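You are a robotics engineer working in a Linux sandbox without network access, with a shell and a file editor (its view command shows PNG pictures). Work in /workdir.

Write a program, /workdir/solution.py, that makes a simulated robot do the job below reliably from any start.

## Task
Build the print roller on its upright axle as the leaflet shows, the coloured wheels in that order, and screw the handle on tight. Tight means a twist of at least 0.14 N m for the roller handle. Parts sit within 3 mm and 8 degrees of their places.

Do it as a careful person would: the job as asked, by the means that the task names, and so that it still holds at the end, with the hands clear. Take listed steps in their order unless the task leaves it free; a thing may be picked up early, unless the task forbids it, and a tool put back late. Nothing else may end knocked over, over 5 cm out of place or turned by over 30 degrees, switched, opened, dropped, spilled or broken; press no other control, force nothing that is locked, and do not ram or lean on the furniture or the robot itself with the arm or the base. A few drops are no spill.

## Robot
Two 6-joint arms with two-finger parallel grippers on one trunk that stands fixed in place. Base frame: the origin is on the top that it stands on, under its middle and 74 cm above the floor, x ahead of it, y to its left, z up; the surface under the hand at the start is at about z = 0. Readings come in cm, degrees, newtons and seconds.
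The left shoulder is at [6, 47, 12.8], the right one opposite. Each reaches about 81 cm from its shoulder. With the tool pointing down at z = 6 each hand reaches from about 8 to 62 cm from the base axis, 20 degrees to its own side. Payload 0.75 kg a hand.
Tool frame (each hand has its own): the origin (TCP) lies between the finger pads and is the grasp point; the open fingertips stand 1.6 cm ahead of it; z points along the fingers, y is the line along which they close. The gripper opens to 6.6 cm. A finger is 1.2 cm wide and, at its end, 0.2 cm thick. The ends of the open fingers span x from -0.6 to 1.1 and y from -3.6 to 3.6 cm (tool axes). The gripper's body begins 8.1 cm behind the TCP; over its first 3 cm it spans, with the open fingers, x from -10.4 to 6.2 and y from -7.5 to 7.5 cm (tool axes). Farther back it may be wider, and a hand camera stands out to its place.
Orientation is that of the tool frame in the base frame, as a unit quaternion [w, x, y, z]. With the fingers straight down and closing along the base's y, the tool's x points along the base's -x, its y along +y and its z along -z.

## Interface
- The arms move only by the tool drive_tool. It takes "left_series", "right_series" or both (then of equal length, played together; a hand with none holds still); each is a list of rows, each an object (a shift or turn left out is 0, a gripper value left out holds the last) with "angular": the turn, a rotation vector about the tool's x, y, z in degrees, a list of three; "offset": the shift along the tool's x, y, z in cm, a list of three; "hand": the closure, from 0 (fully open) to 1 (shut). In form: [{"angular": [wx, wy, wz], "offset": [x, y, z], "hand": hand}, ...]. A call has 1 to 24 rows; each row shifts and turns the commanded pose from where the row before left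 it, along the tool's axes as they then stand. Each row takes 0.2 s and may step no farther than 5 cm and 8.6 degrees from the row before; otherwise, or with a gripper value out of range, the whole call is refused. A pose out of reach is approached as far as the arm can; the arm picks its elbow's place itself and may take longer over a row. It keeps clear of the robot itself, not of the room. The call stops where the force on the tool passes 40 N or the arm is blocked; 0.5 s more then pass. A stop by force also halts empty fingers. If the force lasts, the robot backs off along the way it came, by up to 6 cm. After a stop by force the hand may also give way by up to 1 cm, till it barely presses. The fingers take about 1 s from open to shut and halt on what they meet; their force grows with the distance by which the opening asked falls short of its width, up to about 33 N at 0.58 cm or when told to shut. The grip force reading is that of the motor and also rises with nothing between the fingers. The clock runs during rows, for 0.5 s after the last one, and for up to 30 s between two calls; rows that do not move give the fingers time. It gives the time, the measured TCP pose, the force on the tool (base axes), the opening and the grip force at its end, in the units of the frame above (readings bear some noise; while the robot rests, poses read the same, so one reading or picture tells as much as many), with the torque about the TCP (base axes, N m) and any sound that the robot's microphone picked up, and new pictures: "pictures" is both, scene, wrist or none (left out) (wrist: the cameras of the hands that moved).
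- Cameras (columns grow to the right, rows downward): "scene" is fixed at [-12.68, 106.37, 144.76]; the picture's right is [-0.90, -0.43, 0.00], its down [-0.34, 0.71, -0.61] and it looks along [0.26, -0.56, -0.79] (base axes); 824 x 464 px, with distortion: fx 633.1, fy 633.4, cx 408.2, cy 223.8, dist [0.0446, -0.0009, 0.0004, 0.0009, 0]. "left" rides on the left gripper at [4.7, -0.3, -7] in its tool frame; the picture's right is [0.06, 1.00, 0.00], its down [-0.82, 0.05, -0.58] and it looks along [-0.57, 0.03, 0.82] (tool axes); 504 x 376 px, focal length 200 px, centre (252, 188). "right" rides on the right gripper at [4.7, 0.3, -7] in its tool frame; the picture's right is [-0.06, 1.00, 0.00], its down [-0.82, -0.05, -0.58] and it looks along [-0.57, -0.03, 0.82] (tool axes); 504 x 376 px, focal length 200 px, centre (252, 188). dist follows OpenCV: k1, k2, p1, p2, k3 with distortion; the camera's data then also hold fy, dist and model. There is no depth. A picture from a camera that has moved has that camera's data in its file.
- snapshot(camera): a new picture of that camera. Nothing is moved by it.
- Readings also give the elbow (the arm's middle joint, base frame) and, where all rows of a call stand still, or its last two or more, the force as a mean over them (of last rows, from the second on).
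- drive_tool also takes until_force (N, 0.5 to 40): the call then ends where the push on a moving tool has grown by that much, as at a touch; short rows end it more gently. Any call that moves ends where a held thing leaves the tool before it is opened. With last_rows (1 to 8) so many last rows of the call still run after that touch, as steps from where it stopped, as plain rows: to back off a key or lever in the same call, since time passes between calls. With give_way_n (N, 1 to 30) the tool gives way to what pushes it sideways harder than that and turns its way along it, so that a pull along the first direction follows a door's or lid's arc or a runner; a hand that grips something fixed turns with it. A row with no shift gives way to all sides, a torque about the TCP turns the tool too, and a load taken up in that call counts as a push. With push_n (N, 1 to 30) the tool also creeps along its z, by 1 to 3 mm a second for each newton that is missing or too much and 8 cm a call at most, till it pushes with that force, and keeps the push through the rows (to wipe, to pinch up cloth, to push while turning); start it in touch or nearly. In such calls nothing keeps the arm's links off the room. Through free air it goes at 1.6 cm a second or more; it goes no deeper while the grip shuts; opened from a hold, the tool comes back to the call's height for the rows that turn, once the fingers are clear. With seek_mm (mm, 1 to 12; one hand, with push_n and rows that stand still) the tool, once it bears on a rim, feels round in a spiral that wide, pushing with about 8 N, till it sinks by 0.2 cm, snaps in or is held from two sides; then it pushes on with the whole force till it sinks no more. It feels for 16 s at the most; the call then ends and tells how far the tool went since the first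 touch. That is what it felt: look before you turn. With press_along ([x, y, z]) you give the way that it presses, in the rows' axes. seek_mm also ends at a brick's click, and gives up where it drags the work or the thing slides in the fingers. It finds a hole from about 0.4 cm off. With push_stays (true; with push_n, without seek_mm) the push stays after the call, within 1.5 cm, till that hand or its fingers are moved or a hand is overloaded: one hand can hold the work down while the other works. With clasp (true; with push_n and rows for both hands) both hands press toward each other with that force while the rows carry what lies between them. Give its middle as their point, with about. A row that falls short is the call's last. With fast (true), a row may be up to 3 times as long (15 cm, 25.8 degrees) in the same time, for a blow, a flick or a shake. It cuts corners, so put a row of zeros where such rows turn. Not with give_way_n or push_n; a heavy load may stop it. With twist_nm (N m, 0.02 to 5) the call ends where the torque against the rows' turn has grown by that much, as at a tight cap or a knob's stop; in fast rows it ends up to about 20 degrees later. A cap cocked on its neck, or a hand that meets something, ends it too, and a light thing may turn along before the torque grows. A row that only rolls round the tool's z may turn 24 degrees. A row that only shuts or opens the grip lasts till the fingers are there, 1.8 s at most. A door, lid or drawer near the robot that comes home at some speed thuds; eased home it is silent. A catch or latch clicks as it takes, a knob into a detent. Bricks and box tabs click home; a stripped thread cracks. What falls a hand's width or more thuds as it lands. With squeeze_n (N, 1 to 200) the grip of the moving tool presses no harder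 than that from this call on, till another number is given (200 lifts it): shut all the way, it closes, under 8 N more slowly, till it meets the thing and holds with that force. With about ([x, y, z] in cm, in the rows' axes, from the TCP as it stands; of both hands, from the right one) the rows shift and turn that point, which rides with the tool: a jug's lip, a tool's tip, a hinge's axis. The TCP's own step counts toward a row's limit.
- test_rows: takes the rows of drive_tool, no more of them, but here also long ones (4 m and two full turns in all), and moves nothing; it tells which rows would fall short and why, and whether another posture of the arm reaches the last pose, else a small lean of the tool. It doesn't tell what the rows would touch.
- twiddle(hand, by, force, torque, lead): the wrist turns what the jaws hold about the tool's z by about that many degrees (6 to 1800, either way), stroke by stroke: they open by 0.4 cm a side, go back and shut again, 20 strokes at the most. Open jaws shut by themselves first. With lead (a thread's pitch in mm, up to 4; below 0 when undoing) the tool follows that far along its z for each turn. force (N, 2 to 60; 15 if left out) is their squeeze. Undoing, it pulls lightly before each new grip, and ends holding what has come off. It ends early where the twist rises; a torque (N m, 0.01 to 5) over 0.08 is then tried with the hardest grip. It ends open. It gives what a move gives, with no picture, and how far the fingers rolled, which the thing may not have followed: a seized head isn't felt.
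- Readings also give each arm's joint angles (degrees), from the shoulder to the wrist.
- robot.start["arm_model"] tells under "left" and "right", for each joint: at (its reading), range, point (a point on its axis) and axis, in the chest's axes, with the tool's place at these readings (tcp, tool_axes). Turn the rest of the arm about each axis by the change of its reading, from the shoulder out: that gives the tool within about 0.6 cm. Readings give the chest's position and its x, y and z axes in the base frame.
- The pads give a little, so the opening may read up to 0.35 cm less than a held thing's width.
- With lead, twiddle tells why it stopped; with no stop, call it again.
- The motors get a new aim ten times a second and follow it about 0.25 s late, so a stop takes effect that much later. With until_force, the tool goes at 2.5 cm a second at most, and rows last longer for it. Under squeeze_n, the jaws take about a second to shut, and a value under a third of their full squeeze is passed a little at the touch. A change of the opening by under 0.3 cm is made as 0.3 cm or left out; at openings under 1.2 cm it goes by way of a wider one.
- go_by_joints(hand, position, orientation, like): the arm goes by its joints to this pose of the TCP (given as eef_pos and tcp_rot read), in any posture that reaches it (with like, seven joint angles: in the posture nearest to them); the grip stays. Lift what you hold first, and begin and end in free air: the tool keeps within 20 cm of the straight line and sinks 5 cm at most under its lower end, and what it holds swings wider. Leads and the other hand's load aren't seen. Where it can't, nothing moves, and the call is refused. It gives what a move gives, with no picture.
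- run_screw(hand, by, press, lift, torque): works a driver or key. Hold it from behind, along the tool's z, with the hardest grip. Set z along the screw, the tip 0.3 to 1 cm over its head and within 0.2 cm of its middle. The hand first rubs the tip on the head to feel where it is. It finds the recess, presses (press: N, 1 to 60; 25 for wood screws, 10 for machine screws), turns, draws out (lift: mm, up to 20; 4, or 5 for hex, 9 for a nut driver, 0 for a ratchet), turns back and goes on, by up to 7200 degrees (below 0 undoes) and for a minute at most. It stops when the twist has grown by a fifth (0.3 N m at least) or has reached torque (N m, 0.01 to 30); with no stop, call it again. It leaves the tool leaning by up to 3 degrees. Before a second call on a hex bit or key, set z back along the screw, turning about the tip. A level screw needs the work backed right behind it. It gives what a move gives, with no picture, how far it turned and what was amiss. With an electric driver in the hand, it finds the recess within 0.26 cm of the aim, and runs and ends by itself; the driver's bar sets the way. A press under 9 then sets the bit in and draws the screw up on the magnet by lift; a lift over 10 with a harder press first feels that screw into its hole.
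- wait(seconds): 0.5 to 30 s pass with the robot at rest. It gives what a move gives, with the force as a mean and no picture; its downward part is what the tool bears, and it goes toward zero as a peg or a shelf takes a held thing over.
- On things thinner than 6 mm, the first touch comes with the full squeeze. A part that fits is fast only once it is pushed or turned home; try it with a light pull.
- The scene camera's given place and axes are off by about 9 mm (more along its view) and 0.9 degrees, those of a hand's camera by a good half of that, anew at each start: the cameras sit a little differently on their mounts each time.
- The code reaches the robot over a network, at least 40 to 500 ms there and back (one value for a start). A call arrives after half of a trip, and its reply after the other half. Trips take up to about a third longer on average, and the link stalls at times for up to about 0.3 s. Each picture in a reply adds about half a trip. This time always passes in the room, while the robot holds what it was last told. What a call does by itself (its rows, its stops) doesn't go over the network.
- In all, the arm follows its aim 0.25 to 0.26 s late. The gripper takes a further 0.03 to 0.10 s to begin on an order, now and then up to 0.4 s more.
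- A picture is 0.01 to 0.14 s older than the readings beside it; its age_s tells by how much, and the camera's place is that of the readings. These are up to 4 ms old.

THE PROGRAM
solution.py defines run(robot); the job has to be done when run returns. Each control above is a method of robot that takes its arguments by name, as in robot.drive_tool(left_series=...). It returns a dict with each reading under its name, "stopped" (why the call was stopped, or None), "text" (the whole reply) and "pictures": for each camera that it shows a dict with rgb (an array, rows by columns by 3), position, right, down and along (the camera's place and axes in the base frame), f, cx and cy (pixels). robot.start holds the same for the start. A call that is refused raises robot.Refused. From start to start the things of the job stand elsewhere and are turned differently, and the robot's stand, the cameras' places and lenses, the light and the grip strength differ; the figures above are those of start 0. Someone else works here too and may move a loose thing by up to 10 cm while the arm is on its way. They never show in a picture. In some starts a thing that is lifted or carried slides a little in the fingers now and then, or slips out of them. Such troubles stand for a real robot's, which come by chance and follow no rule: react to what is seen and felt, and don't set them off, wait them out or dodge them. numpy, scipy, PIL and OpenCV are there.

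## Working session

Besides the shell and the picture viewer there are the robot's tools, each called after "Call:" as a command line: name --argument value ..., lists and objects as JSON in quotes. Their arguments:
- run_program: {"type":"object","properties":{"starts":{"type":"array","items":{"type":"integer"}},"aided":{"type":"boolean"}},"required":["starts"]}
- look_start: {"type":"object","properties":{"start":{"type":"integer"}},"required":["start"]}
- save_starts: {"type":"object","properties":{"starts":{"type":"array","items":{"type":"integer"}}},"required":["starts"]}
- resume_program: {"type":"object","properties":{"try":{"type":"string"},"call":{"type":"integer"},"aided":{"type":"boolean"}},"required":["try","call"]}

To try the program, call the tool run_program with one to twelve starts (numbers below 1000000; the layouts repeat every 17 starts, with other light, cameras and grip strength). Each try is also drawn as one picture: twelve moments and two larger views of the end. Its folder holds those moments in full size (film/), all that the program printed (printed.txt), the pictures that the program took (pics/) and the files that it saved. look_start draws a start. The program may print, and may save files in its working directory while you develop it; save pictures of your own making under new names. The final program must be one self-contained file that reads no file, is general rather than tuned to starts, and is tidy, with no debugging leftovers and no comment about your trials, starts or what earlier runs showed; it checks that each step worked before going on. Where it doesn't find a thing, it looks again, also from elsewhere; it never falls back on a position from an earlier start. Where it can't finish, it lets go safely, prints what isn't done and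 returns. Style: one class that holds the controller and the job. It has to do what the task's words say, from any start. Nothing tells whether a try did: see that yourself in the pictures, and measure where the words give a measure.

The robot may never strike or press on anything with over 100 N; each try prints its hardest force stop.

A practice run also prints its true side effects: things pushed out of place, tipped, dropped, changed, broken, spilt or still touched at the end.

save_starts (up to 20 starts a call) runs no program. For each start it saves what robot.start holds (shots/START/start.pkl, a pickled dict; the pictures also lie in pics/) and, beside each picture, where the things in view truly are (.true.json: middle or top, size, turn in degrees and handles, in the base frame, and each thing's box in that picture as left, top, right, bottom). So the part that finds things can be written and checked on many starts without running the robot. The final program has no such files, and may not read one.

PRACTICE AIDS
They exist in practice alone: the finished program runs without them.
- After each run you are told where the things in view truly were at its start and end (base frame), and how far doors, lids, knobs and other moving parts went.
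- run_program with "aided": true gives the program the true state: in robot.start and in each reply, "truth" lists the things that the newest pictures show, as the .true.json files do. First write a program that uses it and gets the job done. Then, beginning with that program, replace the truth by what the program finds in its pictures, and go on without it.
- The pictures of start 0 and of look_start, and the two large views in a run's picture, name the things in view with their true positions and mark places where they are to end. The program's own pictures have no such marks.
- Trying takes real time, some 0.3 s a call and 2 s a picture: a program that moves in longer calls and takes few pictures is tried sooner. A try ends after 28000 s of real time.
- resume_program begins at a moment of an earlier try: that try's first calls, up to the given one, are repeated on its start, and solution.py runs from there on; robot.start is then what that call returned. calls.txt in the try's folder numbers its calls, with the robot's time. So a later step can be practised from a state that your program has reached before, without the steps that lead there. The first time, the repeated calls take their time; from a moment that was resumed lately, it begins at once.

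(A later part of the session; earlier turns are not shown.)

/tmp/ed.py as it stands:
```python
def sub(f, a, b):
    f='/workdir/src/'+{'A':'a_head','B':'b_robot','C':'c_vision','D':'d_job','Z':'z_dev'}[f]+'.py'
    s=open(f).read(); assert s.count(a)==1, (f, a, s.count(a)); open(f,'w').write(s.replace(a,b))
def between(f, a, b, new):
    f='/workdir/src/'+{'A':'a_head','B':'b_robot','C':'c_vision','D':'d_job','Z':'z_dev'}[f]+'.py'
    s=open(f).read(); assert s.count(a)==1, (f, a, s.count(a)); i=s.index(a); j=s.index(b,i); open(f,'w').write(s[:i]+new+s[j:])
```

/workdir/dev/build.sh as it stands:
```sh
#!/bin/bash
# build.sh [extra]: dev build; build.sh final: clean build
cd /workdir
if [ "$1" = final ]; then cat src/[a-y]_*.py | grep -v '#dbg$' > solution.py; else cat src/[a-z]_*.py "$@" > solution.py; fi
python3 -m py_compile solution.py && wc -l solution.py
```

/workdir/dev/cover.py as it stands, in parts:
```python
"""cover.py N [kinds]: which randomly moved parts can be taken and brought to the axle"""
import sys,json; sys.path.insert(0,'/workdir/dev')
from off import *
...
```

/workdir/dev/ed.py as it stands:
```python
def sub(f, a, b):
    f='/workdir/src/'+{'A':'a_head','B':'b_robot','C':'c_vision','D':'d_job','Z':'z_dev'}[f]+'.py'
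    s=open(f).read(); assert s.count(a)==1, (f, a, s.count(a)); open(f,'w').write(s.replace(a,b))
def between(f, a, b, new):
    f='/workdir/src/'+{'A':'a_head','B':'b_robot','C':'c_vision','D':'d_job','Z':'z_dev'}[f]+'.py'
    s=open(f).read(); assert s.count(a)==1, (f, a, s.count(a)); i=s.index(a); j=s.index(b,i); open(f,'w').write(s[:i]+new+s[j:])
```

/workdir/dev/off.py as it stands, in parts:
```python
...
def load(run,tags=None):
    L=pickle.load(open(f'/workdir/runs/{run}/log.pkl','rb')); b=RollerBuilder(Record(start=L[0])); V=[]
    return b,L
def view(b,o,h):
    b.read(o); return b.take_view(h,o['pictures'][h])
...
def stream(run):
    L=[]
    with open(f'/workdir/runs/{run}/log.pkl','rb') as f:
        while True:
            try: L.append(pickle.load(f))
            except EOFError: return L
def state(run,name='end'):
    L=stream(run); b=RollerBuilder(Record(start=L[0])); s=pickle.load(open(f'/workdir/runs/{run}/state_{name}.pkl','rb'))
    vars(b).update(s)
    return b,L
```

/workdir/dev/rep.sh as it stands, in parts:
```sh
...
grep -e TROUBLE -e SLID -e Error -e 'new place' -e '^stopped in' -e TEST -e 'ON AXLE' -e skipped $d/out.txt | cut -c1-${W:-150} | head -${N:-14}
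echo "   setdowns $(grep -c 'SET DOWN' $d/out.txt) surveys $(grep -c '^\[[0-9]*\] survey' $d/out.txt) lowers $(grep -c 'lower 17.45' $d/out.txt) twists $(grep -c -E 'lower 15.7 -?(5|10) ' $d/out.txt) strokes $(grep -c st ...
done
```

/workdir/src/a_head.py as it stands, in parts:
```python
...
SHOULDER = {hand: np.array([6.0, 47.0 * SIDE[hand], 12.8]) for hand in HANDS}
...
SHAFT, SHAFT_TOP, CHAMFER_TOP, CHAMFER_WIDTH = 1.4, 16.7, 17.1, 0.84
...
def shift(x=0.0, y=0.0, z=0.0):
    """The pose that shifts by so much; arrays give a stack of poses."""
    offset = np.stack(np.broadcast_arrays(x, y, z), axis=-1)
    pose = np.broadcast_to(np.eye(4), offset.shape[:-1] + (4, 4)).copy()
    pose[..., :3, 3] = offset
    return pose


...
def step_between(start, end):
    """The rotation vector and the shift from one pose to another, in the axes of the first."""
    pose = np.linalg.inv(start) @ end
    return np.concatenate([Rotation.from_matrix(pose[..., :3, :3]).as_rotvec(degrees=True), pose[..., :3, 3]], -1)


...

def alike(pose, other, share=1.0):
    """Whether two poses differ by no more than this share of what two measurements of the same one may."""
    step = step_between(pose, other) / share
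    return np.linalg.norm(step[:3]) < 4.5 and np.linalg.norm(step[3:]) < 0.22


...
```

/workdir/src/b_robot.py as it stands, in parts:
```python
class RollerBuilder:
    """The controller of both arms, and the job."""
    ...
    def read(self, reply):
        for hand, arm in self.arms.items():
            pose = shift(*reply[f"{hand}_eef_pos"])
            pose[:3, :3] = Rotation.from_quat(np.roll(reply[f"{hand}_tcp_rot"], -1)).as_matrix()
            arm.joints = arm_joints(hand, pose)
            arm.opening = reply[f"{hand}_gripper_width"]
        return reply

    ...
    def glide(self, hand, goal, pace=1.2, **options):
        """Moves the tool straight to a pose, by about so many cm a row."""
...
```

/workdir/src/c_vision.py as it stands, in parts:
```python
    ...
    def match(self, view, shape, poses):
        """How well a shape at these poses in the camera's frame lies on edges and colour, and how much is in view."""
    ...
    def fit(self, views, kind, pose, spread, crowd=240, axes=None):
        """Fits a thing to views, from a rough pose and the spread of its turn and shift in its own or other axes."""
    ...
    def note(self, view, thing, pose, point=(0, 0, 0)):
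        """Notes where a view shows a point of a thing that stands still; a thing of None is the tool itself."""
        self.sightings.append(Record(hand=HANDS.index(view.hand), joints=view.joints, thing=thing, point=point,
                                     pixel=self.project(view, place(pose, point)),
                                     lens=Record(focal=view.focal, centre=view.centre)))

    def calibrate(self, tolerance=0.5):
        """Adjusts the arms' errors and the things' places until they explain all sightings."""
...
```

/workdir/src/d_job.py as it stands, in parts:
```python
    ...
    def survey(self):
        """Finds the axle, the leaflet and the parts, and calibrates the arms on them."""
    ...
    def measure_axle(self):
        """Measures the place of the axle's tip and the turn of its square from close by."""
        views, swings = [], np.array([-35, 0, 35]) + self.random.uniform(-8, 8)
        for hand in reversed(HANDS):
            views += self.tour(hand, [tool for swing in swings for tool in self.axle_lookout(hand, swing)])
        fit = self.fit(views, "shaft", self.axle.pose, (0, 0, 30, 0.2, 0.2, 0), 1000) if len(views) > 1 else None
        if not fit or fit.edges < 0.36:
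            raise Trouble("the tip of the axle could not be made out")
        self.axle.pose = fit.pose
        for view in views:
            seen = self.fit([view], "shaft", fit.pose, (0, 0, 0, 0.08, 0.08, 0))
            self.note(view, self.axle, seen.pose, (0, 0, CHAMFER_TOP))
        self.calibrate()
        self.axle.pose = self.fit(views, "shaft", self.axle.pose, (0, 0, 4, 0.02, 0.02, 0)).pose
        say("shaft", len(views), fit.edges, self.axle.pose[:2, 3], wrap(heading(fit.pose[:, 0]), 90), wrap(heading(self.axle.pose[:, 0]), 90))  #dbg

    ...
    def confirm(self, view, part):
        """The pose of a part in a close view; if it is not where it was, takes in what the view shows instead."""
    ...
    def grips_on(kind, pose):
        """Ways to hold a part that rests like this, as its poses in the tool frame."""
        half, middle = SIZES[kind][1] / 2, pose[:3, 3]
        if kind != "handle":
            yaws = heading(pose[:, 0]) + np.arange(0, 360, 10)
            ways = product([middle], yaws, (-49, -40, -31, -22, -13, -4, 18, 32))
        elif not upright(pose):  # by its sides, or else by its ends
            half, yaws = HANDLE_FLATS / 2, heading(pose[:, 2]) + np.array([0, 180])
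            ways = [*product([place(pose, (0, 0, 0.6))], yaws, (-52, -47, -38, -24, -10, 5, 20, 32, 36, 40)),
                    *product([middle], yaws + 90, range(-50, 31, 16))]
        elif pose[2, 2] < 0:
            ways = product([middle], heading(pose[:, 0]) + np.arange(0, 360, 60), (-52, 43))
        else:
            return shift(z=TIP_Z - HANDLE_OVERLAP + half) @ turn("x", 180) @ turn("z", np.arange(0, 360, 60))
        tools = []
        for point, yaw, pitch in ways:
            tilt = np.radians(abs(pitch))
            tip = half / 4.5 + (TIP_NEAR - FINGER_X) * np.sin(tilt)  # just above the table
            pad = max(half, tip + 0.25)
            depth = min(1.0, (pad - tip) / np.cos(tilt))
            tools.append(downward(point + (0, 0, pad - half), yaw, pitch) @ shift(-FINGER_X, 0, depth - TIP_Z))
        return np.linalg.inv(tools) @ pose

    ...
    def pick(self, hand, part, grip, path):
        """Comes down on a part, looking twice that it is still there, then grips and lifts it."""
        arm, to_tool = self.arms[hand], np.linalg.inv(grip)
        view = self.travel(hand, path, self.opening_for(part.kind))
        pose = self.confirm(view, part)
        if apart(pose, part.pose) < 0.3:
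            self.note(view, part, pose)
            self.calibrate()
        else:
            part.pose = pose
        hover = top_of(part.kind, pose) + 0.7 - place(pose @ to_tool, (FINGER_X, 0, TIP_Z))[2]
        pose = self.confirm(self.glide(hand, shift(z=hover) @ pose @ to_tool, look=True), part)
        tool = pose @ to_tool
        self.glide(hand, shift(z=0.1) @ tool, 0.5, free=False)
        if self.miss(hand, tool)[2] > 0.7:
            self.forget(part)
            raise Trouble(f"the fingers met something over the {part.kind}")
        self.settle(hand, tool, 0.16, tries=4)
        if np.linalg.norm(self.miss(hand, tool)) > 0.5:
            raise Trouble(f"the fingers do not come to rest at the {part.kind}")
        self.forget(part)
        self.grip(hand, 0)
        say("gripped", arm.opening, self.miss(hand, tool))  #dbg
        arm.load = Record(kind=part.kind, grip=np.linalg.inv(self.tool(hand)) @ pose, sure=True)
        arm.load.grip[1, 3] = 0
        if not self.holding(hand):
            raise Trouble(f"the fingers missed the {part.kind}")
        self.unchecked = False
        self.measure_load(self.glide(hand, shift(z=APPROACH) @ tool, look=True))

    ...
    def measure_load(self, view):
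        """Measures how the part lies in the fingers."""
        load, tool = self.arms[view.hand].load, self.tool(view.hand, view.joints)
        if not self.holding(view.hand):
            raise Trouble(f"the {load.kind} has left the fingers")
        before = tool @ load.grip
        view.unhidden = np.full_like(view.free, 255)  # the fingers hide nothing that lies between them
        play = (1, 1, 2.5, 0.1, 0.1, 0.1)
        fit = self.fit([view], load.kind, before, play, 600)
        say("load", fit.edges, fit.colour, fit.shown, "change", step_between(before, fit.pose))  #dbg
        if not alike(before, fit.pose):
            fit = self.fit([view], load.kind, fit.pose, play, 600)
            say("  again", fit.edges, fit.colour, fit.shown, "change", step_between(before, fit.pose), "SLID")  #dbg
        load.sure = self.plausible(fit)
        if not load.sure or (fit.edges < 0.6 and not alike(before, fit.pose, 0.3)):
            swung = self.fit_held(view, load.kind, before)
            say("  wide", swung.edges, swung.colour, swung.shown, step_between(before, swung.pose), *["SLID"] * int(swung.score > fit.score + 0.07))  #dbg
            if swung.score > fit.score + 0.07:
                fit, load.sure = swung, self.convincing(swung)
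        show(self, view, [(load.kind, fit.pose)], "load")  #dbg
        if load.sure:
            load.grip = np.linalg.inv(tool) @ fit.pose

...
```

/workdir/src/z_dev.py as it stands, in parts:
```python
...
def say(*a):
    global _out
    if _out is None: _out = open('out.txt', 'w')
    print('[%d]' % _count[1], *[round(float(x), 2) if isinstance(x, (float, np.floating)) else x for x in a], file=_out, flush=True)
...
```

View /tmp/a.png

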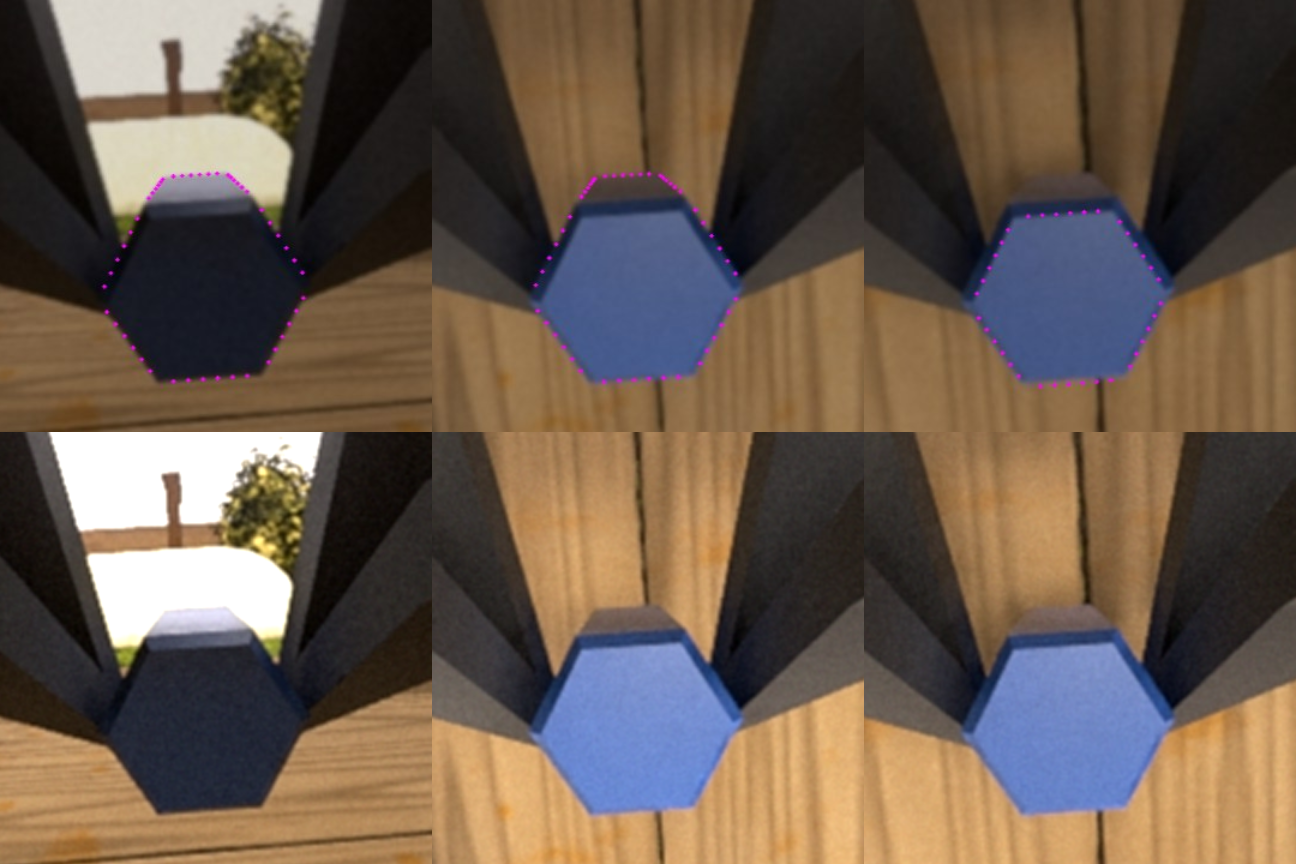

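```bash
cd /workdir; cat > /tmp/e.py <<'E'
import sys; sys.path.insert(0,'/workdir/dev')
from ed import *
sub('A','''def alike(pose, other, share=1.0):
    """Whether two poses differ by no more than this share of what two measurements of the same one may."""
    step = step_between(pose, other) / share
''','''def alike(pose, other):
    """Whether two poses differ by no more than two measurements of the same one may."""
    step = step_between(pose, other)
''')
sub('D','''        if not load.sure or (fit.edges < 0.6 and not alike(before, fit.pose, 0.3)):
''','''        step = step_between(before, fit.pose)
        steady = np.linalg.norm(step[:2]) < 1.4 and np.linalg.norm(step[3:]) < 0.09
        if not load.sure or (fit.edges < 0.6 and not steady):
''')
sub('D','''        pose = self.confirm(self.glide(hand, shift(z=hover) @ pose @ to_tool, look=True), part)
        tool = pose @ to_tool
''','''        view = self.glide(hand, shift(z=hover) @ pose @ to_tool, look=True)
        pose = self.confirm(view, part)
        # The arm may hang higher or lower than it reads, so the part's height is taken from the picture as well.
        pose = self.fit([view], part.kind, pose, (0, 0, 3, 0.25, 0.25, 0.2), 600, shift(*pose[:3, 3])).pose
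        say("height", pose[2, 3] - part.pose[2, 3])  #dbg
        tool = pose @ to_tool
''')
sub('D','tip = half / 4.5 + (TIP','tip = half / 4.5 - 0.04 + (TIP')
E
python3 /tmp/e.py; dev/build.sh;  grep -v -e nudge runs/024_start45/out.txt | cut -c1-230 | grep -B22 -A3 'STOP' | head -40; grep -v -e nudge runs/024_start28/out.txt | cut -c1-200 | grep -B32 -m1 'not seen' 
```

```text
1533 solution.py
[103]    follow right 9 t 280.2 miss [ 0.09 -0.16  0.17 -0.27  0.01 -0.16] xyz [-0.02 -0.09  0.03] F [1.0, 1.5, 1.4] w 5.13 course [1 1 1 1 0 0]
[103] lower 15.7 0 [-0.02 -0.09  0.03]
[104]    follow right 12 t 283.5 miss [-0.03 -0.31  0.23 -0.19 -0.15 -0.1 ] xyz [ 0.05 -0.09  0.12] F [0.2, 1.0, 1.8] w 5.13 course [0 1 1 1 0 0]
[104] lower 9.7 0 [ 0.05 -0.09  0.12]
[106]    follow right 10 t 288.2 miss [-0.14 -0.44  0.71 -0.28 -0.35 -0.29] xyz [ 0.1  -0.24 -0.04] F [-1.8, -3.8, -2.9] w 6.6 course [1 1 0 0 1 1]
[106] SEATED green wheel 0.56 0.76 1.0 [ 0.    0.   -0.   -0.04 -0.09  0.  ]
[109]    follow right 30 t 297.1 miss [ 0.    0.15 -0.29 -0.07  0.15 -0.16] xyz [ 0.06 -0.01  0.11] F [2.9, 1.5, 2.7] w 6.6 course [0 0 1 0 0 1]
[110] TAKE spacer [25.27 20.52  0.45] left cost 0.42 joints [-48.9   18.82 110.3   -8.91  67.21 154.01] pitch -22.0
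[112]    follow left 42 t 308.1 miss [ 0.01 -0.01  0.14  0.06 -0.28 -0.15] xyz [ 0.03  0.01 -0.08] F [-2.2, 3.6, 0.7] w 5.5 course [0 1 0 0 0 1]
[112] confirm spacer 0.83 0.94 1.0 moved [0.   0.   0.7  0.02 0.08 0.  ]
[113]    follow left 5 t 310.5 miss [-0.1   0.05 -0.32  0.29 -0.1   0.02] xyz [ 0.17 -0.13  0.04] F [0.8, -1.2, 1.8] w 5.5 course [1 1 1 0 0 1]
[113] confirm spacer 0.81 0.94 1.0 moved [ 0.    0.    3.3  -0.    0.01  0.  ]
[114]    follow left 4 t 312.5 miss [-0.11 -0.01 -0.22  0.22  0.03 -0.42] xyz [ 0.08 -0.08  0.07] F [1.1, -0.9, 0.7] w 5.5 course [1 1 1 0 0 0]
[115] gripped 3.64 [ 0.05 -0.09  0.05]
[116]    follow left 6 t 316.5 miss [ 0.06  0.6   0.13  0.05 -0.36  0.25] xyz [ 0.04  0.04 -0.42] F [-0.8, 1.4, -2.8] w 3.64 course [1 0 0 1 1 0]
[116] load 0.77 0.94 1.0 change [-0.26 -0.4  -1.58 -0.06 -0.01 -0.08]
[116] mounting 0.41 -22.29 [0.23 0.03 1.58]
[119]    follow left 33 t 325.8 miss [-0.26 -0.21  0.47  0.51 -0.25 -0.1 ] xyz [-0.1   0.02 -0.09] F [-3.8, 7.7, -2.7] w 3.64 course [0 1 0 1 1 0]
[119] load 0.69 0.94 1.0 change [-0.21 -0.53 -0.46  0.03  0.   -0.17]
[120]    follow left 4 t 328.0 miss [-0.24 -0.06 -0.06  0.36  0.24 -0.06] xyz [-0.14  0.03  0.04] F [3.6, -7.7, 3.7] w 3.64 course [1 0 1 0 0 1]
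[120] lower 18.9 0.0 [-0.14  0.04  0.04]
[123] load 0.71 0.94 1.0 change [ 0.35 -0.27  1.04 -0.03 -0.   -0.03]
[124] STOP time_s: 333.7
left_eef_pos: [25.45, -7.82, 19.74]
left_tcp_rot: [0.153, 0.8, 0.565, -0.129]
left_force: [0.3, -1.4, -0.7]
[94]    follow left 2 t 206.2 miss [-0.06 -0.17  0.39  0.39 -0.19 -0.16] xyz [ 0.05  0.06 -0.08] F [2.8, -7.0, 1.4] w 5.13 course [1 0 1 1 0 1]
[94] lower 18.9 0.0 [ 0.06  0.07 -0.08]
[96] load 0.69 0.94 1.0 change [ 0.02  0.15 -0.1  -0.   -0.   -0.  ]
[97]    follow left 7 t 209.2 miss [ 0.07 -0.94 -0.13  0.03 -0.07 -0.44] xyz [0.06 0.08 1.04] F [4.2, -8.0, 5.6] w 5.13 course [1 0 1 0 0 1]
[97] lower 17.45 0.0 [0.06 0.06 1.04]
[98]    follow left 4 t 210.5 miss [-0.05  0.07 -0.1   0.08  0.28  0.11] xyz [-0.05  0.05 -0.05] F [-1.9, 3.8, -2.4] w 5.13 course [0 1 0 1 1 0]
[98] lower 19.2 0.0 [-0.05  0.06 -0.05]
[99]    follow left 2 t 211.5 miss [-0.03  0.37 -0.64  0.08  0.38 -0.02] xyz [ 0.02 -0.05 -0.03] F [3.0, -6.3, 1.7] w 5.13 course [1 0 1 0 0 1]
[99] lower 18.9 0.0 [ 0.02 -0.05 -0.03]
[101] load 0.7 0.94 1.0 change [ 0.19  0.09  0.43 -0.    0.   -0.  ]
[102]    follow left 7 t 214.4 miss [ 0.18 -0.89 -0.15 -0.38 -0.01 -0.06] xyz [0.03 0.08 1.03] F [2.3, -5.2, 4.2] w 5.13 course [1 0 1 0 0 1]
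[102] lower 17.45 0.0 [0.03 0.06 1.03]
[103]    follow left 4 t 215.8 miss [ 0.04 -0.67  1.51 -0.2  -0.74  0.16] xyz [-0.09  0.14 -0.15] F [-4.3, 7.8, -2.9] w 5.13 course [0 1 0 1 1 0]
[103] lower 19.2 0.0 [-0.09  0.14 -0.15]
[104]    follow left 2 t 216.7 miss [ 0.01  0.2  -0.15  0.1   0.19  0.09] xyz [ 0.04  0.02 -0.14] F [3.8, -8.2, 2.7] w 5.13 course [0 0 1 1 0 1]
[104] lower 18.9 0.0 [ 0.04  0.02 -0.14]
[106] load 0.69 0.94 1.0 change [ 0.   -0.24 -0.37  0.    0.01  0.01]
[107]    follow left 7 t 219.7 miss [-0.21 -0.83 -0.37  0.27  0.12 -0.33] xyz [-0.14  0.01  1.02] F [3.6, -7.6, 6.0] w 5.13 course [0 0 1 0 0 1]
[107] lower 17.45 0.0 [-0.13 -0.    1.02]
[108]    follow left 4 t 221.0 miss [ 0.01  0.02  0.14  0.02 -0.14 -0.24] xyz [ 0.03 -0.01 -0.09] F [-3.8, 8.2, -4.0] w 5.13 course [1 1 0 0 1 0]
[108] lower 19.2 0.0 [ 0.03 -0.01 -0.09]
[109]    follow left 2 t 222.0 miss [-0.2   0.09 -0.15  0.3  -0.11 -0.1 ] xyz [-0.06 -0.1  -0.03] F [4.4, -8.4, 2.2] w 5.13 course [0 0 1 1 0 1]
[109] lower 18.9 0.0 [-0.06 -0.1  -0.03]
[111] load 0.71 0.94 1.0 change [ 0.02  0.16  0.38 -0.   -0.01 -0.02]
[112]    follow left 7 t 224.9 miss [ 0.05  0.03  0.    0.15 -0.22 -0.32] xyz [ 0.13 -0.03 -0.03] F [3.5, -9.0, 2.3] w 5.13 course [1 0 1 0 0 1]
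[112] lower 17.45 0.0 [ 0.13 -0.03 -0.03]
[115]    follow left 8 t 229.0 miss [ 0.06  0.05 -0.37 -0.19  0.31 -0.13] xyz [-0.01 -0.01  0.17] F [3.4, -7.5, 1.6] w 5.13 course [0 0 1 0 0 1]
[115] lower 15.7 0 [-0.01 -0.01  0.17]
[116]    follow left 14 t 232.4 miss [ 0.02 -0.2  -0.26 -0.08  0.52 -0.32] xyz [-0.05  0.04  0.32] F [-0.5, 5.7, 5.1] w 5.13 course [0 1 1 0 0 1]
[116] lower 8.32 0 [-0.06  0.04  0.32]
[118]    follow left 11 t 236.3 miss [ 0.22 -0.64  1.37 -0.08 -0.77  0.43] xyz [ 0.14  0.15 -0.09] F [-4.5, 8.3, -3.3] w 6.6 course [1 1 0 1 1 0]
[118] SEATED yellow wheel 0.29 0.76 0.77 [ 0.    0.   -0.   -0.38  0.08  0.  ]
[118] TROUBLE the yellow wheel is not seen on the stack
```

```bash
cd /workdir; cat > /tmp/a.py <<'E'
import sys,glob,re; sys.path.insert(0,'/workdir/dev')
from off import *
for d in sorted(glob.glob('runs/022_*')+glob.glob('runs/024_*'))[int(sys.argv[1])::2]:
    b,L=state(d[5:],'discs' if d!='runs/024_start45' else 'end'); byn={x['n']:x for x in L[1:]}
    txt=open(d+'/out.txt').read().split('\n')
    n0=int(re.match(r'\[(\d+)',[l for l in txt if '] axle' in l][0])[1]); n1=int(re.match(r'\[(\d+)',[l for l in txt if '] shaft' in l][0])[1])
    ns=[(n,'M') for n in range(n0+1,n1+1) if byn[n].get('pictures')]+[(int(re.match(r'\[(\d+)',l)[1]),'S') for l in txt if 'SEATED' in l]
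    out=[d]
    for n,t in ns:
        o=byn[n]; hand=[h for h in o['pictures']][0]
        v=view(b,o,hand)
        dist=np.linalg.norm(b.axle.pose[:2,3]-SHOULDER[hand][:2])
        if dist<54: continue
        f=b.fit([v],'shaft',b.axle.pose,(0,0,0,.25,.25,0),600)
        out.append(' %s %d %s d%.0f e%.2f %s j %s'%(t,n,hand,dist,f.edges,(f.pose-b.axle.pose)[:2,3],v.joints.round()))
    print('\n'.join(out))
    del L,byn
E
(python3 /tmp/a.py 0 > /tmp/o0 & python3 /tmp/a.py 1 >/tmp/o1; wait); cat /tmp/o0 /tmp/o1
```

```text
runs/022_start11
 M 48 left d58 e0.54 [-0.27  0.34] j [-68.  38.  37.  -6.  87.  35.]
 M 50 left d58 e0.57 [-0.4   0.37] j [-72.  43.  27.   5.  95.  -3.]
 S 133 left d58 e0.56 [-0.14  0.45] j [-60.  31.  53. -30.  75.  67.]
 S 256 left d58 e0.57 [-0.25  0.4 ] j [-62.  21.  70. -28.  57.  56.]
runs/022_start18
 M 41 right d60 e0.46 [0.1  0.04] j [ 71.  43.  29. -13.  87.  40.]
 M 43 right d60 e0.54 [-0.   -0.05] j [66. 33. 46.  2. 73.  2.]
 M 45 right d60 e0.52 [-0.02  0.06] j [ 60.  40.  35.  18.  83. -37.]
 S 78 right d60 e0.58 [-0.   -0.04] j [65. 37. 37.  5. 80. -6.]
 S 216 right d60 e0.40 [0.11 0.08] j [65. 39. 33.  5. 83. -1.]
runs/022_start20
 M 39 right d58 e0.64 [-0.01 -0.02] j [74. 40. 33. -9. 92. 29.]
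 M 41 right d58 e0.64 [-0.04 -0.02] j [69. 37. 39.  3. 88. -9.]
 M 43 right d58 e0.60 [ 0.03 -0.04] j [ 63.  38.  38.  18.  89. -48.]
runs/022_start22
 M 39 right d57 e0.54 [-0.02 -0.01] j [74. 30. 50.  2. 80.  0.]
 M 41 right d57 e0.55 [-0.06  0.03] j [ 70.  36.  41.  13.  88. -38.]
 S 222 right d57 e0.47 [-0.15  0.07] j [ 64.  37.  42.  31.  88. -67.]
runs/022_start42
 M 40 right d54 e0.54 [0.01 0.01] j [ 70.  37.  36.  -4. 103.  30.]
 M 42 right d54 e0.65 [ 0.02 -0.02] j [68. 23. 62.  1. 79. -6.]
 M 44 right d54 e0.54 [-0.02  0.04] j [ 63.  28.  55.  12.  86. -46.]
 S 77 right d54 e0.48 [-0.02  0.04] j [ 64.  36.  37.  11. 100. -57.]
 S 154 right d54 e0.61 [-0.01  0.03] j [ 64.  35.  40.  10.  98. -46.]
 S 214 right d54 e0.50 [-0.07  0.16] j [ 58.  30.  53.  28.  88. -74.]
runs/022_start50
 M 41 right d61 e0.50 [0.01 0.01] j [ 71.  43.  30. -16.  89.  38.]
 M 43 right d61 e0.57 [0.02 0.03] j [66. 35. 44. -1. 77. -1.]
 M 45 right d61 e0.57 [-0.01  0.04] j [ 59.  37.  42.  19.  79. -43.]
 S 86 right d61 e0.59 [-0.01 -0.02] j [ 61.  32.  48.  14.  72. -30.]
runs/024_start11
 M 48 left d58 e0.53 [-0.4   0.05] j [-68.  38.  36.  -6.  88.  36.]
 M 50 left d58 e0.54 [-0.42  0.05] j [-73.  34.  44.   5.  81.  -3.]
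 S 129 left d58 e0.58 [-0.42  0.1 ] j [-66.  38.  37. -13.  87.  50.]
 S 174 left d58 e0.60 [-0.41  0.09] j [-66.  18.  77. -18.  46.  38.]
runs/024_start28
 M 49 left d58 e0.59 [-0.54  0.38] j [-68.  39.  35.  -7.  89.  37.]
 M 51 left d58 e0.41 [-0.24 -0.09] j [-72.  42.  28.   4.  95.  -1.]
 S 118 left d58 e0.59 [-0.56  0.43] j [-66.  38.  38. -14.  85.  48.]
 S 251 left d58 e0.60 [-0.52  0.31] j [-67.  17.  77. -14.  45.  31.]
runs/022_start12
 M 84 left d64 e0.69 [-0.    0.01] j [-61.  40.  39. -23.  70.  38.]
 M 86 left d64 e0.51 [0.01 0.  ] j [-68.  41.  35.   2.  73.  -7.]
 S 147 left d64 e0.62 [ 0.02 -0.04] j [-64.  41.  34. -11.  74.  18.]
 S 175 left d64 e0.58 [0.02 0.02] j [-65.  39.  38.  -7.  71.  11.]
runs/022_start19
 M 40 right d61 e0.51 [0.04 0.01] j [ 73.  39.  39. -21.  83.  40.]
 M 42 right d61 e0.59 [0.01 0.02] j [66. 35. 43. -1. 79. -1.]
 M 44 right d61 e0.59 [-0.    0.03] j [ 59.  35.  45.  19.  78. -44.]
 S 79 right d61 e0.62 [0.03 0.05] j [66. 30. 53. -3. 69.  1.]
 S 179 right d61 e0.60 [0.   0.05] j [ 60.  32.  50.  15.  72. -33.]
runs/022_start21
 M 40 right d59 e0.48 [-0.01 -0.02] j [ 74.  43.  27. -11.  96.  35.]
 M 42 right d59 e0.55 [0.01 0.01] j [70. 36. 40.  1. 86. -1.]
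 M 44 right d59 e0.52 [ 0.02 -0.  ] j [ 64.  36.  43.  16.  84. -41.]
 S 77 right d59 e0.58 [0.   0.02] j [ 65.  37.  38.  14.  86. -38.]
 S 213 right d59 e0.44 [0.05 0.09] j [ 65.  38.  35.  13.  88. -33.]
runs/022_start34
 M 39 right d55 e0.49 [-0.01 -0.02] j [66. 37. 36. -6. 95. 31.]
 M 41 right d55 e0.58 [-0. -0.] j [63. 28. 54.  2. 79. -6.]
 M 43 right d55 e0.60 [ 0.01 -0.01] j [ 59.  32.  46.  13.  87. -44.]
 S 154 right d55 e0.60 [-0.04 -0.02] j [66. 26. 56. -5. 77. 16.]
 S 213 right d55 e0.51 [-0.04  0.01] j [ 61.  38.  35.   6.  96. -19.]
runs/022_start47
 M 40 right d60 e0.55 [-0.03 -0.01] j [ 71.  42.  32. -15.  86.  30.]
 M 42 right d60 e0.62 [-0.05 -0.02] j [66. 35. 43.  0. 77. -9.]
 M 44 right d60 e0.55 [-0.02 -0.01] j [ 59.  39.  38.  20.  81. -50.]
 S 76 right d60 e0.57 [-0.06 -0.02] j [67. 40. 34. -2. 82. -4.]
 S 180 right d60 e0.55 [-0.02 -0.01] j [66. 29. 55. -1. 64. -9.]
 S 219 right d60 e0.42 [-0.06  0.01] j [66. 42. 30. -0. 86. -6.]
runs/022_start6
 M 49 left d55 e0.61 [0. 0.] j [-59.  34.  42.  -9.  94.  43.]
 M 51 left d55 e0.52 [-0.01  0.01] j [-62.  24.  60.  -3.  77.   6.]
 M 53 left d55 e0.44 [ 0.   -0.01] j [-66.  32.  45.   5.  91. -32.]
 S 112 left d55 e0.63 [0. 0.] j [-60.  33.  42.  -9.  91.  32.]
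 S 130 left d55 e0.66 [0.   0.02] j [-61.  33.  43.  -5.  91.  21.]
 S 148 left d55 e0.60 [0.02 0.01] j [-62.  33.  42.  -2.  92.   7.]
 S 168 left d55 e0.65 [0.02 0.01] j [-63.  34.  42.  -3.  91.   5.]
 S 187 left d55 e0.63 [0.03 0.01] j [-59.  34.  40. -11.  94.  48.]
 S 205 left d55 e0.59 [-0.02 -0.01] j [-61.  34.  41.  -6.  93.  23.]
runs/024_start21
 M 40 right d58 e0.47 [-0.   -0.01] j [ 74.  43.  27. -11.  95.  36.]
 M 42 right d58 e0.57 [-0.01 -0.01] j [70. 36. 40.  1. 86. -1.]
 M 44 right d58 e0.54 [0.01 0.02] j [ 64.  35.  43.  16.  83. -41.]
 S 80 right d58 e0.58 [0.03 0.  ] j [ 66.  38.  37.  13.  87. -34.]
 S 226 right d58 e0.44 [0.03 0.1 ] j [ 67.  35.  42.   9.  83. -22.]
runs/024_start45
 M 49 left d58 e0.52 [-0.04  0.01] j [-68.  38.  37.  -6.  87.  35.]
 M 51 left d58 e0.58 [-0.13  0.03] j [-73.  44.  24.   5.  97.  -3.]
```

```bash
cd /workdir; cat > dev/replay.py <<'E'
"""replay.py RUN...: survey and measure_axle on logged pictures, then the shaft's offset in the later views"""
import sys,glob,re; sys.path.insert(0,'/workdir/dev')
from off import *
def replay(run):
    L=stream(run); b=RollerBuilder(Record(start=L[0])); byn={x['n']:x for x in L[1:]}
    txt=open(f'/workdir/runs/{run}/out.txt').read().split('\n')
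    num=lambda l:int(re.match(r'\[(\d+)',l)[1])
    ns=[0]+[num(l) for l in txt if '] survey' in l]; n1=num([l for l in txt if '] shaft' in l][0])
    get=lambda a,z:[view(b,byn[n],list(byn[n]['pictures'])[0]) for n in range(a+1,z+1) if byn[n].get('pictures')]
    rounds=iter(zip(ns,ns[1:]))
    b.look_round=lambda offset:get(*next(rounds))
    b.survey()
    count=[sum(s.hand==h for s in b.sightings) for h in (0,1)]
    V=get(ns[-1],n1)
    b.tour=lambda hand,st:[v for v in V if v.hand==hand]
    b.measure_axle()
    out=[f'{run} sightings {count} -> {[sum(s.hand==h for s in b.sightings) for h in (0,1)]} {b.axle.pose[:2,3]}']
    for tag,views in (('M',V),('S',[view(b,byn[num(l)],list(byn[num(l)]['pictures'])[0]) for l in txt if 'SEATED' in l][:4])):
        out.append('   '+tag+' '.join(' %s e%.2f %s'%(v.hand[0],f.edges,(f.pose-b.axle.pose)[:2,3]) for v in views for f in [b.fit([v],'shaft',b.axle.pose,(0,0,0,.25,.25,0),600)]))
    print('\n'.join(out),flush=True)
for run in sys.argv[1:]: replay(run)
E
time python3 dev/replay.py 024_start28 024_start11 022_start11 024_start45
```

```text
024_start28 sightings [26, 24] -> [28, 27] [25.66 -7.54]
   M r e0.51 [ 0.01 -0.01]  r e0.56 [0. 0.]  r e0.63 [-0.01  0.04]  l e0.60 [-0.77  0.23]  l e0.49 [ 1.2 -0.5]
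   S l e0.60 [-0.79  0.28]  r e0.67 [0.02 0.03]  r e0.63 [ 0.01 -0.01]  r e0.60 [-0.04  0.04]
024_start11 sightings [26, 24] -> [28, 27] [25.65 -7.33]
   M r e0.55 [ 0. -0.]  r e0.60 [0.01 0.01]  r e0.62 [-0.02  0.02]  l e0.53 [-0.37  0.04]  l e0.53 [-0.46  0.04]
   S r e0.51 [-0.03 -0.03]  r e0.61 [0.01 0.01]  r e0.62 [-0.05 -0.03]  l e0.57 [-0.35  0.1 ]
022_start11 sightings [26, 25] -> [28, 28] [25.58 -7.51]
   M r e0.54 [0. 0.]  r e0.60 [0.02 0.01]  r e0.61 [0.   0.05]  l e0.54 [-0.28  0.35]  l e0.57 [-0.4   0.38]
   S l e0.56 [-0.16  0.45]  r e0.65 [-0.02  0.07]  r e0.67 [0.   0.05]  r e0.61 [-0.04  0.05]
024_start45 sightings [25, 23] -> [26, 26] [25.49 -7.38]
   M r e0.55 [0.1  0.01]  r e0.59 [0.03 0.02]  r e0.60 [-0.01  0.03]  l e0.48 [-0.07  0.07]  l e0.56 [-0.17  0.11]
   S r e0.50 [ 0.01 -0.04]  r e0.60 [-0.01  0.  ]  r e0.64 [ 0.02 -0.03]  r e0.58 [ 0.05 -0.04]
real	0m51.405s
user	0m55.206s
sys	0m1.781s
```

```bash
cd /workdir; cat > /tmp/e.py <<'E'
import sys; sys.path.insert(0,'/workdir/dev')
from ed import *
sub('D','''        for view in views:
            seen = self.fit([view], "shaft", fit.pose, (0, 0, 0, 0.08, 0.08, 0))
            self.note(view, self.axle, seen.pose, (0, 0, CHAMFER_TOP))
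        self.calibrate()
''','''        for view in views:  # the two hands may still disagree on the place by several millimetres
            own = [other for other in views if other.hand == view.hand]
            rough = self.fit(own, "shaft", fit.pose, (0, 0, 0, 0.4, 0.4, 0), 1500)
            seen = self.fit([view], "shaft", rough.pose, (0, 0, 0, 0.08, 0.08, 0))
            say("   shaft seen", view.hand, rough.edges, seen.edges, (seen.pose - fit.pose)[:2, 3])  #dbg
            if seen.edges > 0.4:
                self.note(view, self.axle, seen.pose, (0, 0, CHAMFER_TOP))
        self.calibrate()
''')
E
python3 /tmp/e.py; sed -i 's/^def replay(run):/import off\noff.say=lambda *a: print("     ",*[round(x,2) if isinstance(x,float) else x for x in a]) if "seen" in str(a[0]) or "survey" in str(a[0]) else 0\ndef replay(run):/' dev/replay.py; (python3 dev/replay.py 024_start28 024_start11 022_start11 024_start45 >/tmp/o0 & python3 dev/replay.py 022_start12 022_start18 022_start19 022_start20 > /tmp/o1; wait); cat /tmp/o0 /tmp/o1
```

```text
      survey 9 50 [ 0.62  0.21 -0.53 -3.79  3.29 -1.93  0.09  0.08 -0.6  -0.59 -0.37  0.81  0.71  0.36  0.05] [-0.2   0.15 -0.17  0.09 -0.22  0.49  0.21  0.01 -0.1  -0.81  0.2   1.23 -0.71 -0.36 -0.05]
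         shaft seen right 0.54 0.51 [ 0.04 -0.02]
         shaft seen right 0.54 0.56 [0.01 0.02]
         shaft seen right 0.54 0.64 [-0.05  0.05]
         shaft seen left 0.52 0.59 [-0.62  0.22]
         shaft seen left 0.52 0.47 [-0.67  0.25]
024_start28 sightings [26, 24] -> [28, 27] [25.43 -7.37]
   M r e0.51 [ 0.03 -0.  ]  r e0.56 [0.02 0.01]  r e0.64 [0.01 0.03]  l e0.59 [-0.01 -0.  ]  l e0.47 [-0.03  0.02]
   S l e0.59 [-0.    0.08]  r e0.67 [0.03 0.01]  r e0.64 [ 0.04 -0.03]  r e0.60 [-0.01  0.02]
      survey 9 50 [ 0.81 -0.09 -0.42 -3.85  3.32 -1.97  0.06 -0.03 -0.35 -0.11  0.33 -0.54  0.76  0.32 -0.07] [-0.26  0.07 -0.07 -0.07 -0.42  0.47  0.43  0.15  0.27  0.82  0.13 -0.3  -0.76 -0.32  0.03]
         shaft seen right 0.57 0.55 [ 0.06 -0.01]
         shaft seen right 0.57 0.61 [0.03 0.04]
         shaft seen right 0.57 0.62 [-0.05  0.07]
         shaft seen left 0.53 0.53 [-0.54  0.17]
         shaft seen left 0.53 0.54 [-0.55  0.18]
024_start11 sightings [26, 24] -> [28, 27] [25.56 -7.34]
   M r e0.55 [0.02 0.  ]  r e0.60 [0.02 0.01]  r e0.62 [0.   0.02]  l e0.53 [-0.03 -0.01]  l e0.54 [-0.02  0.02]
   S r e0.51 [ 0.03 -0.05]  r e0.61 [0.03 0.01]  r e0.62 [-0.04 -0.03]  l e0.58 [-0.05  0.04]
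      survey 9 51 [ 0.76 -0.07 -0.38 -3.73  3.31 -1.87  0.04 -0.02 -0.37 -0.1   0.33 -0.54  0.7   0.31 -0.06] [-0.27  0.09 -0.13  0.15 -0.36  0.51  0.38  0.15  0.27  0.82  0.13 -0.28 -0.7  -0.31 -0.11]
         shaft seen right 0.58 0.54 [-0.01 -0.01]
         shaft seen right 0.58 0.6 [0.02 0.01]
         shaft seen right 0.58 0.62 [-0.01  0.05]
         shaft seen left 0.54 0.54 [-0.53  0.21]
         shaft seen left 0.54 0.57 [-0.59  0.25]
022_start11 sightings [26, 25] -> [28, 28] [25.45 -7.35]
   M r e0.54 [-0.   -0.01]  r e0.60 [ 0.02 -0.01]  r e0.62 [0.01 0.03]  l e0.54 [-0.  0.]  l e0.57 [-0.04  0.03]
   S l e0.56 [0.02 0.1 ]  r e0.66 [-0.01  0.04]  r e0.66 [0.01 0.02]  r e0.61 [-0.04  0.02]
      survey 9 48 [ 0.84 -0.28 -0.18 -3.84  3.05 -1.63  0.02  0.47 -0.02 -0.01 -0.32 -0.05  0.8   0.31 -0.13] [-0.26  0.08 -0.13 -0.08 -0.26  0.71  0.4  -0.42  0.28  0.3  -0.03 -1.08 -0.8  -0.31  0.05]
         shaft seen right 0.53 0.54 [0.17 0.1 ]
         shaft seen right 0.53 0.58 [0.07 0.14]
         shaft seen right 0.53 0.61 [-0.01  0.16]
         shaft seen left 0.5 0.48 [-0.26  0.25]
         shaft seen left 0.5 0.55 [-0.31  0.3 ]
024_start45 sightings [25, 23] -> [27, 26] [25.5 -7.4]
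   M r e0.57 [0.08 0.  ]  r e0.60 [0.03 0.01]  r e0.59 [-0.02  0.02]  l e0.53 [-0.02  0.  ]  l e0.58 [-0.02  0.02]
   S r e0.51 [-0.01 -0.02]  r e0.61 [0.01 0.01]  r e0.64 [ 0.01 -0.02]  r e0.58 [ 0.03 -0.04]
      survey 8 51 [-0.28  0.01  0.16  1.86  1.62 -0.71  0.41  0.04  0.13 -0.03  0.   -0.15  0.22 -0.07 -0.11] [ 0.41  0.31 -0.27 -0.89 -0.26  1.35  0.63 -0.23  0.36  0.16  0.02 -0.45 -0.22  0.07 -0.18]
      survey 9 82 [-0.21 -0.08  0.2   1.73  1.67 -0.72  0.41  0.04  0.12 -0.03  0.   -0.15  0.29 -0.08 -0.19] [ 0.36  0.16  0.02 -0.98 -0.6   1.34  0.68 -0.21  0.34  0.14  0.01 -0.44 -0.29  0.08 -0.03]
         shaft seen right 0.53 0.5 [ 0.01 -0.06]
         shaft seen right 0.53 0.5 [ 0.01 -0.02]
         shaft seen right 0.53 0.61 [-0.03 -0.02]
         shaft seen left 0.59 0.69 [-0.01  0.22]
         shaft seen left 0.59 0.5 [0.01 0.19]
022_start12 sightings [36, 46] -> [38, 49] [ 30.89 -11.82]
   M r e0.51 [-0.01 -0.01]  r e0.50 [0.02 0.02]  r e0.61 [-0.02  0.  ]  l e0.69 [0.   0.01]  l e0.51 [ 0.03 -0.01]
   S r e0.50 [0.   0.01]  r e0.51 [-0.03  0.01]  l e0.62 [ 0.03 -0.06]  l e0.58 [0.03 0.  ]
      survey 9 54 [-0.72 -0.09  0.1   0.06 -0.21  0.3   0.08  0.41 -0.12 -0.32  0.41  1.65 -0.14  0.04 -0.07] [ 0.56 -0.21  0.33 -3.5   3.64  1.1   0.24  0.    0.63  0.02 -0.2   0.16  0.14 -0.04 -0.35]
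         shaft seen right 0.43 0.44 [ 0.24 -0.07]
         shaft seen right 0.43 0.54 [ 0.06 -0.08]
         shaft seen right 0.43 0.51 [-0.07  0.05]
         shaft seen left 0.57 0.56 [-0.   -0.01]
         shaft seen left 0.57 0.61 [-0.01  0.02]
         shaft seen left 0.57 0.55 [0.02 0.  ]
022_start18 sightings [26, 28] -> [29, 31] [30.41  7.63]
   M r e0.46 [0.1  0.05]  r e0.54 [ 0.01 -0.03]  r e0.52 [-0.02  0.07]  l e0.57 [0.01 0.  ]  l e0.61 [-0.01  0.02]  l e0.55 [ 0.01 -0.01]
   S r e0.58 [-0.   -0.02]  l e0.62 [-0.01 -0.  ]  l e0.64 [0.   0.01]  l e0.67 [-0.03  0.  ]
      survey 9 52 [-0.18 -0.05 -0.11  1.15  1.27 -3.38  0.33 -0.24 -0.32 -0.26 -0.23  0.1   0.31  0.08 -0.03] [ 0.34  0.42  0.2  -0.48 -2.51  5.19 -0.1   0.46 -0.21 -0.14 -0.05  0.1  -0.31 -0.08  0.22]
         shaft seen right 0.5 0.5 [0.16 0.  ]
         shaft seen right 0.5 0.58 [0.06 0.04]
         shaft seen right 0.5 0.59 [-0.02  0.1 ]
         shaft seen left 0.41 0.48 [-0.29  0.09]
         shaft seen left 0.41 0.41 [-0.21  0.09]
         shaft seen left 0.41 0.44 [-0.17  0.17]
022_start19 sightings [31, 21] -> [34, 24] [31.17  8.07]
   M r e0.51 [0.03 0.01]  r e0.59 [0.01 0.01]  r e0.60 [-0.    0.02]  l e0.47 [-0.  0.]  l e0.41 [-0.01 -0.03]  l e0.44 [0.01 0.  ]
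   S r e0.62 [0.03 0.04]  l e0.43 [0.   0.04]  l e0.53 [0.03 0.  ]  l e0.50 [-0.01  0.04]
      survey 9 51 [ 0.64 -0.17 -0.4  -3.63 -0.37  0.86 -0.38  0.29 -0.22 -0.51 -0.11 -0.17  0.26  0.26 -0.16] [-0.42 -0.11  0.07  0.19 -0.88  1.01 -0.12 -0.26 -0.04  0.55  0.33 -0.34 -0.26 -0.26 -0.21]
         shaft seen right 0.59 0.64 [-0.04 -0.07]
         shaft seen right 0.59 0.63 [-0.04 -0.1 ]
         shaft seen right 0.59 0.6 [ 0.07 -0.14]
         shaft seen left 0.49 0.5 [-0.06 -0.01]
         shaft seen left 0.49 0.46 [-0.01  0.02]
         shaft seen left 0.49 0.55 [-0.02  0.05]
022_start20 sightings [29, 22] -> [32, 25] [26.2  7.6]
   M r e0.64 [ 0.   -0.02]  r e0.64 [-0.04 -0.  ]  r e0.60 [ 0.02 -0.03]  l e0.50 [-0.02 -0.01]  l e0.45 [0.01 0.01]  l e0.55 [-0.01  0.01]
   S l e0.52 [-0.04 -0.01]  l e0.48 [-0.05 -0.02]  l e0.58 [-0.03 -0.02]  l e0.61 [-0.07  0.04]
```

```bash
cd /workdir; ls shots; ls shots/3 shots/3/pics; head -c 900 shots/3/pics/*scene*.true.json; ls runs | tr '\n' ' '; ls runs/022_start12 | grep -v jpg
```

```text
0
1
10
11
12
13
14
15
16
2
3
4
5
6
7
8
9
shots/3:
pics
start.pkl

shots/3/pics:
000_left.json
000_left.png
000_left.true.json
000_right.json
000_right.png
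000_right.true.json
000_scene.json
000_scene.png
000_scene.true.json
{"time_s": 0.0, "things": [{"name": "dot print wheel", "centre": [11.1, 11.4, 0.8], "size": [5.2, 5.2, 1.6], "yaw": 85.0, "tilt": 0, "foot_top_z": [0.0, 1.6], "box": [402, 279, 412, 295]}, {"name": "spacer", "centre": [36.6, 27.4, 0.5], "size": [3.8, 3.8, 0.9], "yaw": -165.0, "tilt": 0, "foot_top_z": [0.0, 0.9], "box": [424, 217, 438, 226]}, {"name": "leaf print wheel", "centre": [4.8, 31.2, 0.8], "size": [5.2, 5.2, 1.6], "yaw": -138.0, "tilt": 0, "foot_top_z": [0.0, 1.6], "box": [322, 259, 346, 276]}, {"name": "spacer", "centre": [26.4, 28.6, 0.5], "size": [3.8, 3.8, 0.9], "yaw": 43.0, "tilt": 0, "foot_top_z": [0.0, 0.9]}, {"name": "bar print wheel", "centre": [22.8, -4.6, 0.8], "size": [5.2, 5.2, 1.6], "yaw": -6.0, "tilt": 0, "foot_top_z": [0.0, 1.6], "box": [492, 281, 517, 300]}, {"name": "spacer", "centre": [40.8, 15.0, 0.5], "size": [3.8, 3.8, 0.9], "yaw": -156.0, "tilt": 0, "foot_t002_start0 003_start0 003_start8 004_start0 005_start0 006_start0 007_start0 008_start0 009_start0 010_start0 011_start0 012_start0 013_start0 014_start0 015_start1 015_start2 016_start1 016_start3 016_start4 016_start5 017_start5 018_start10 018_start11 018_start12 018_start13 018_start14 018_start15 018_start16 018_start17 018_start6 018_start7 018_start8 018_start9 019_start10 019_start14 019_start15 019_start7 020_start7 021_start7 022_start11 022_start12 022_start18 022_start19 022_start20 022_start21 022_start22 022_start34 022_start42 022_start47 022_start50 022_start6 023_start11 024_start11 024_start21 024_start28 024_start45 calls.txt
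film
film.png
log.pkl
out.txt
pics
printed.txt
solution.py
state_axle.pkl
state_discs.pkl
state_end.pkl
```

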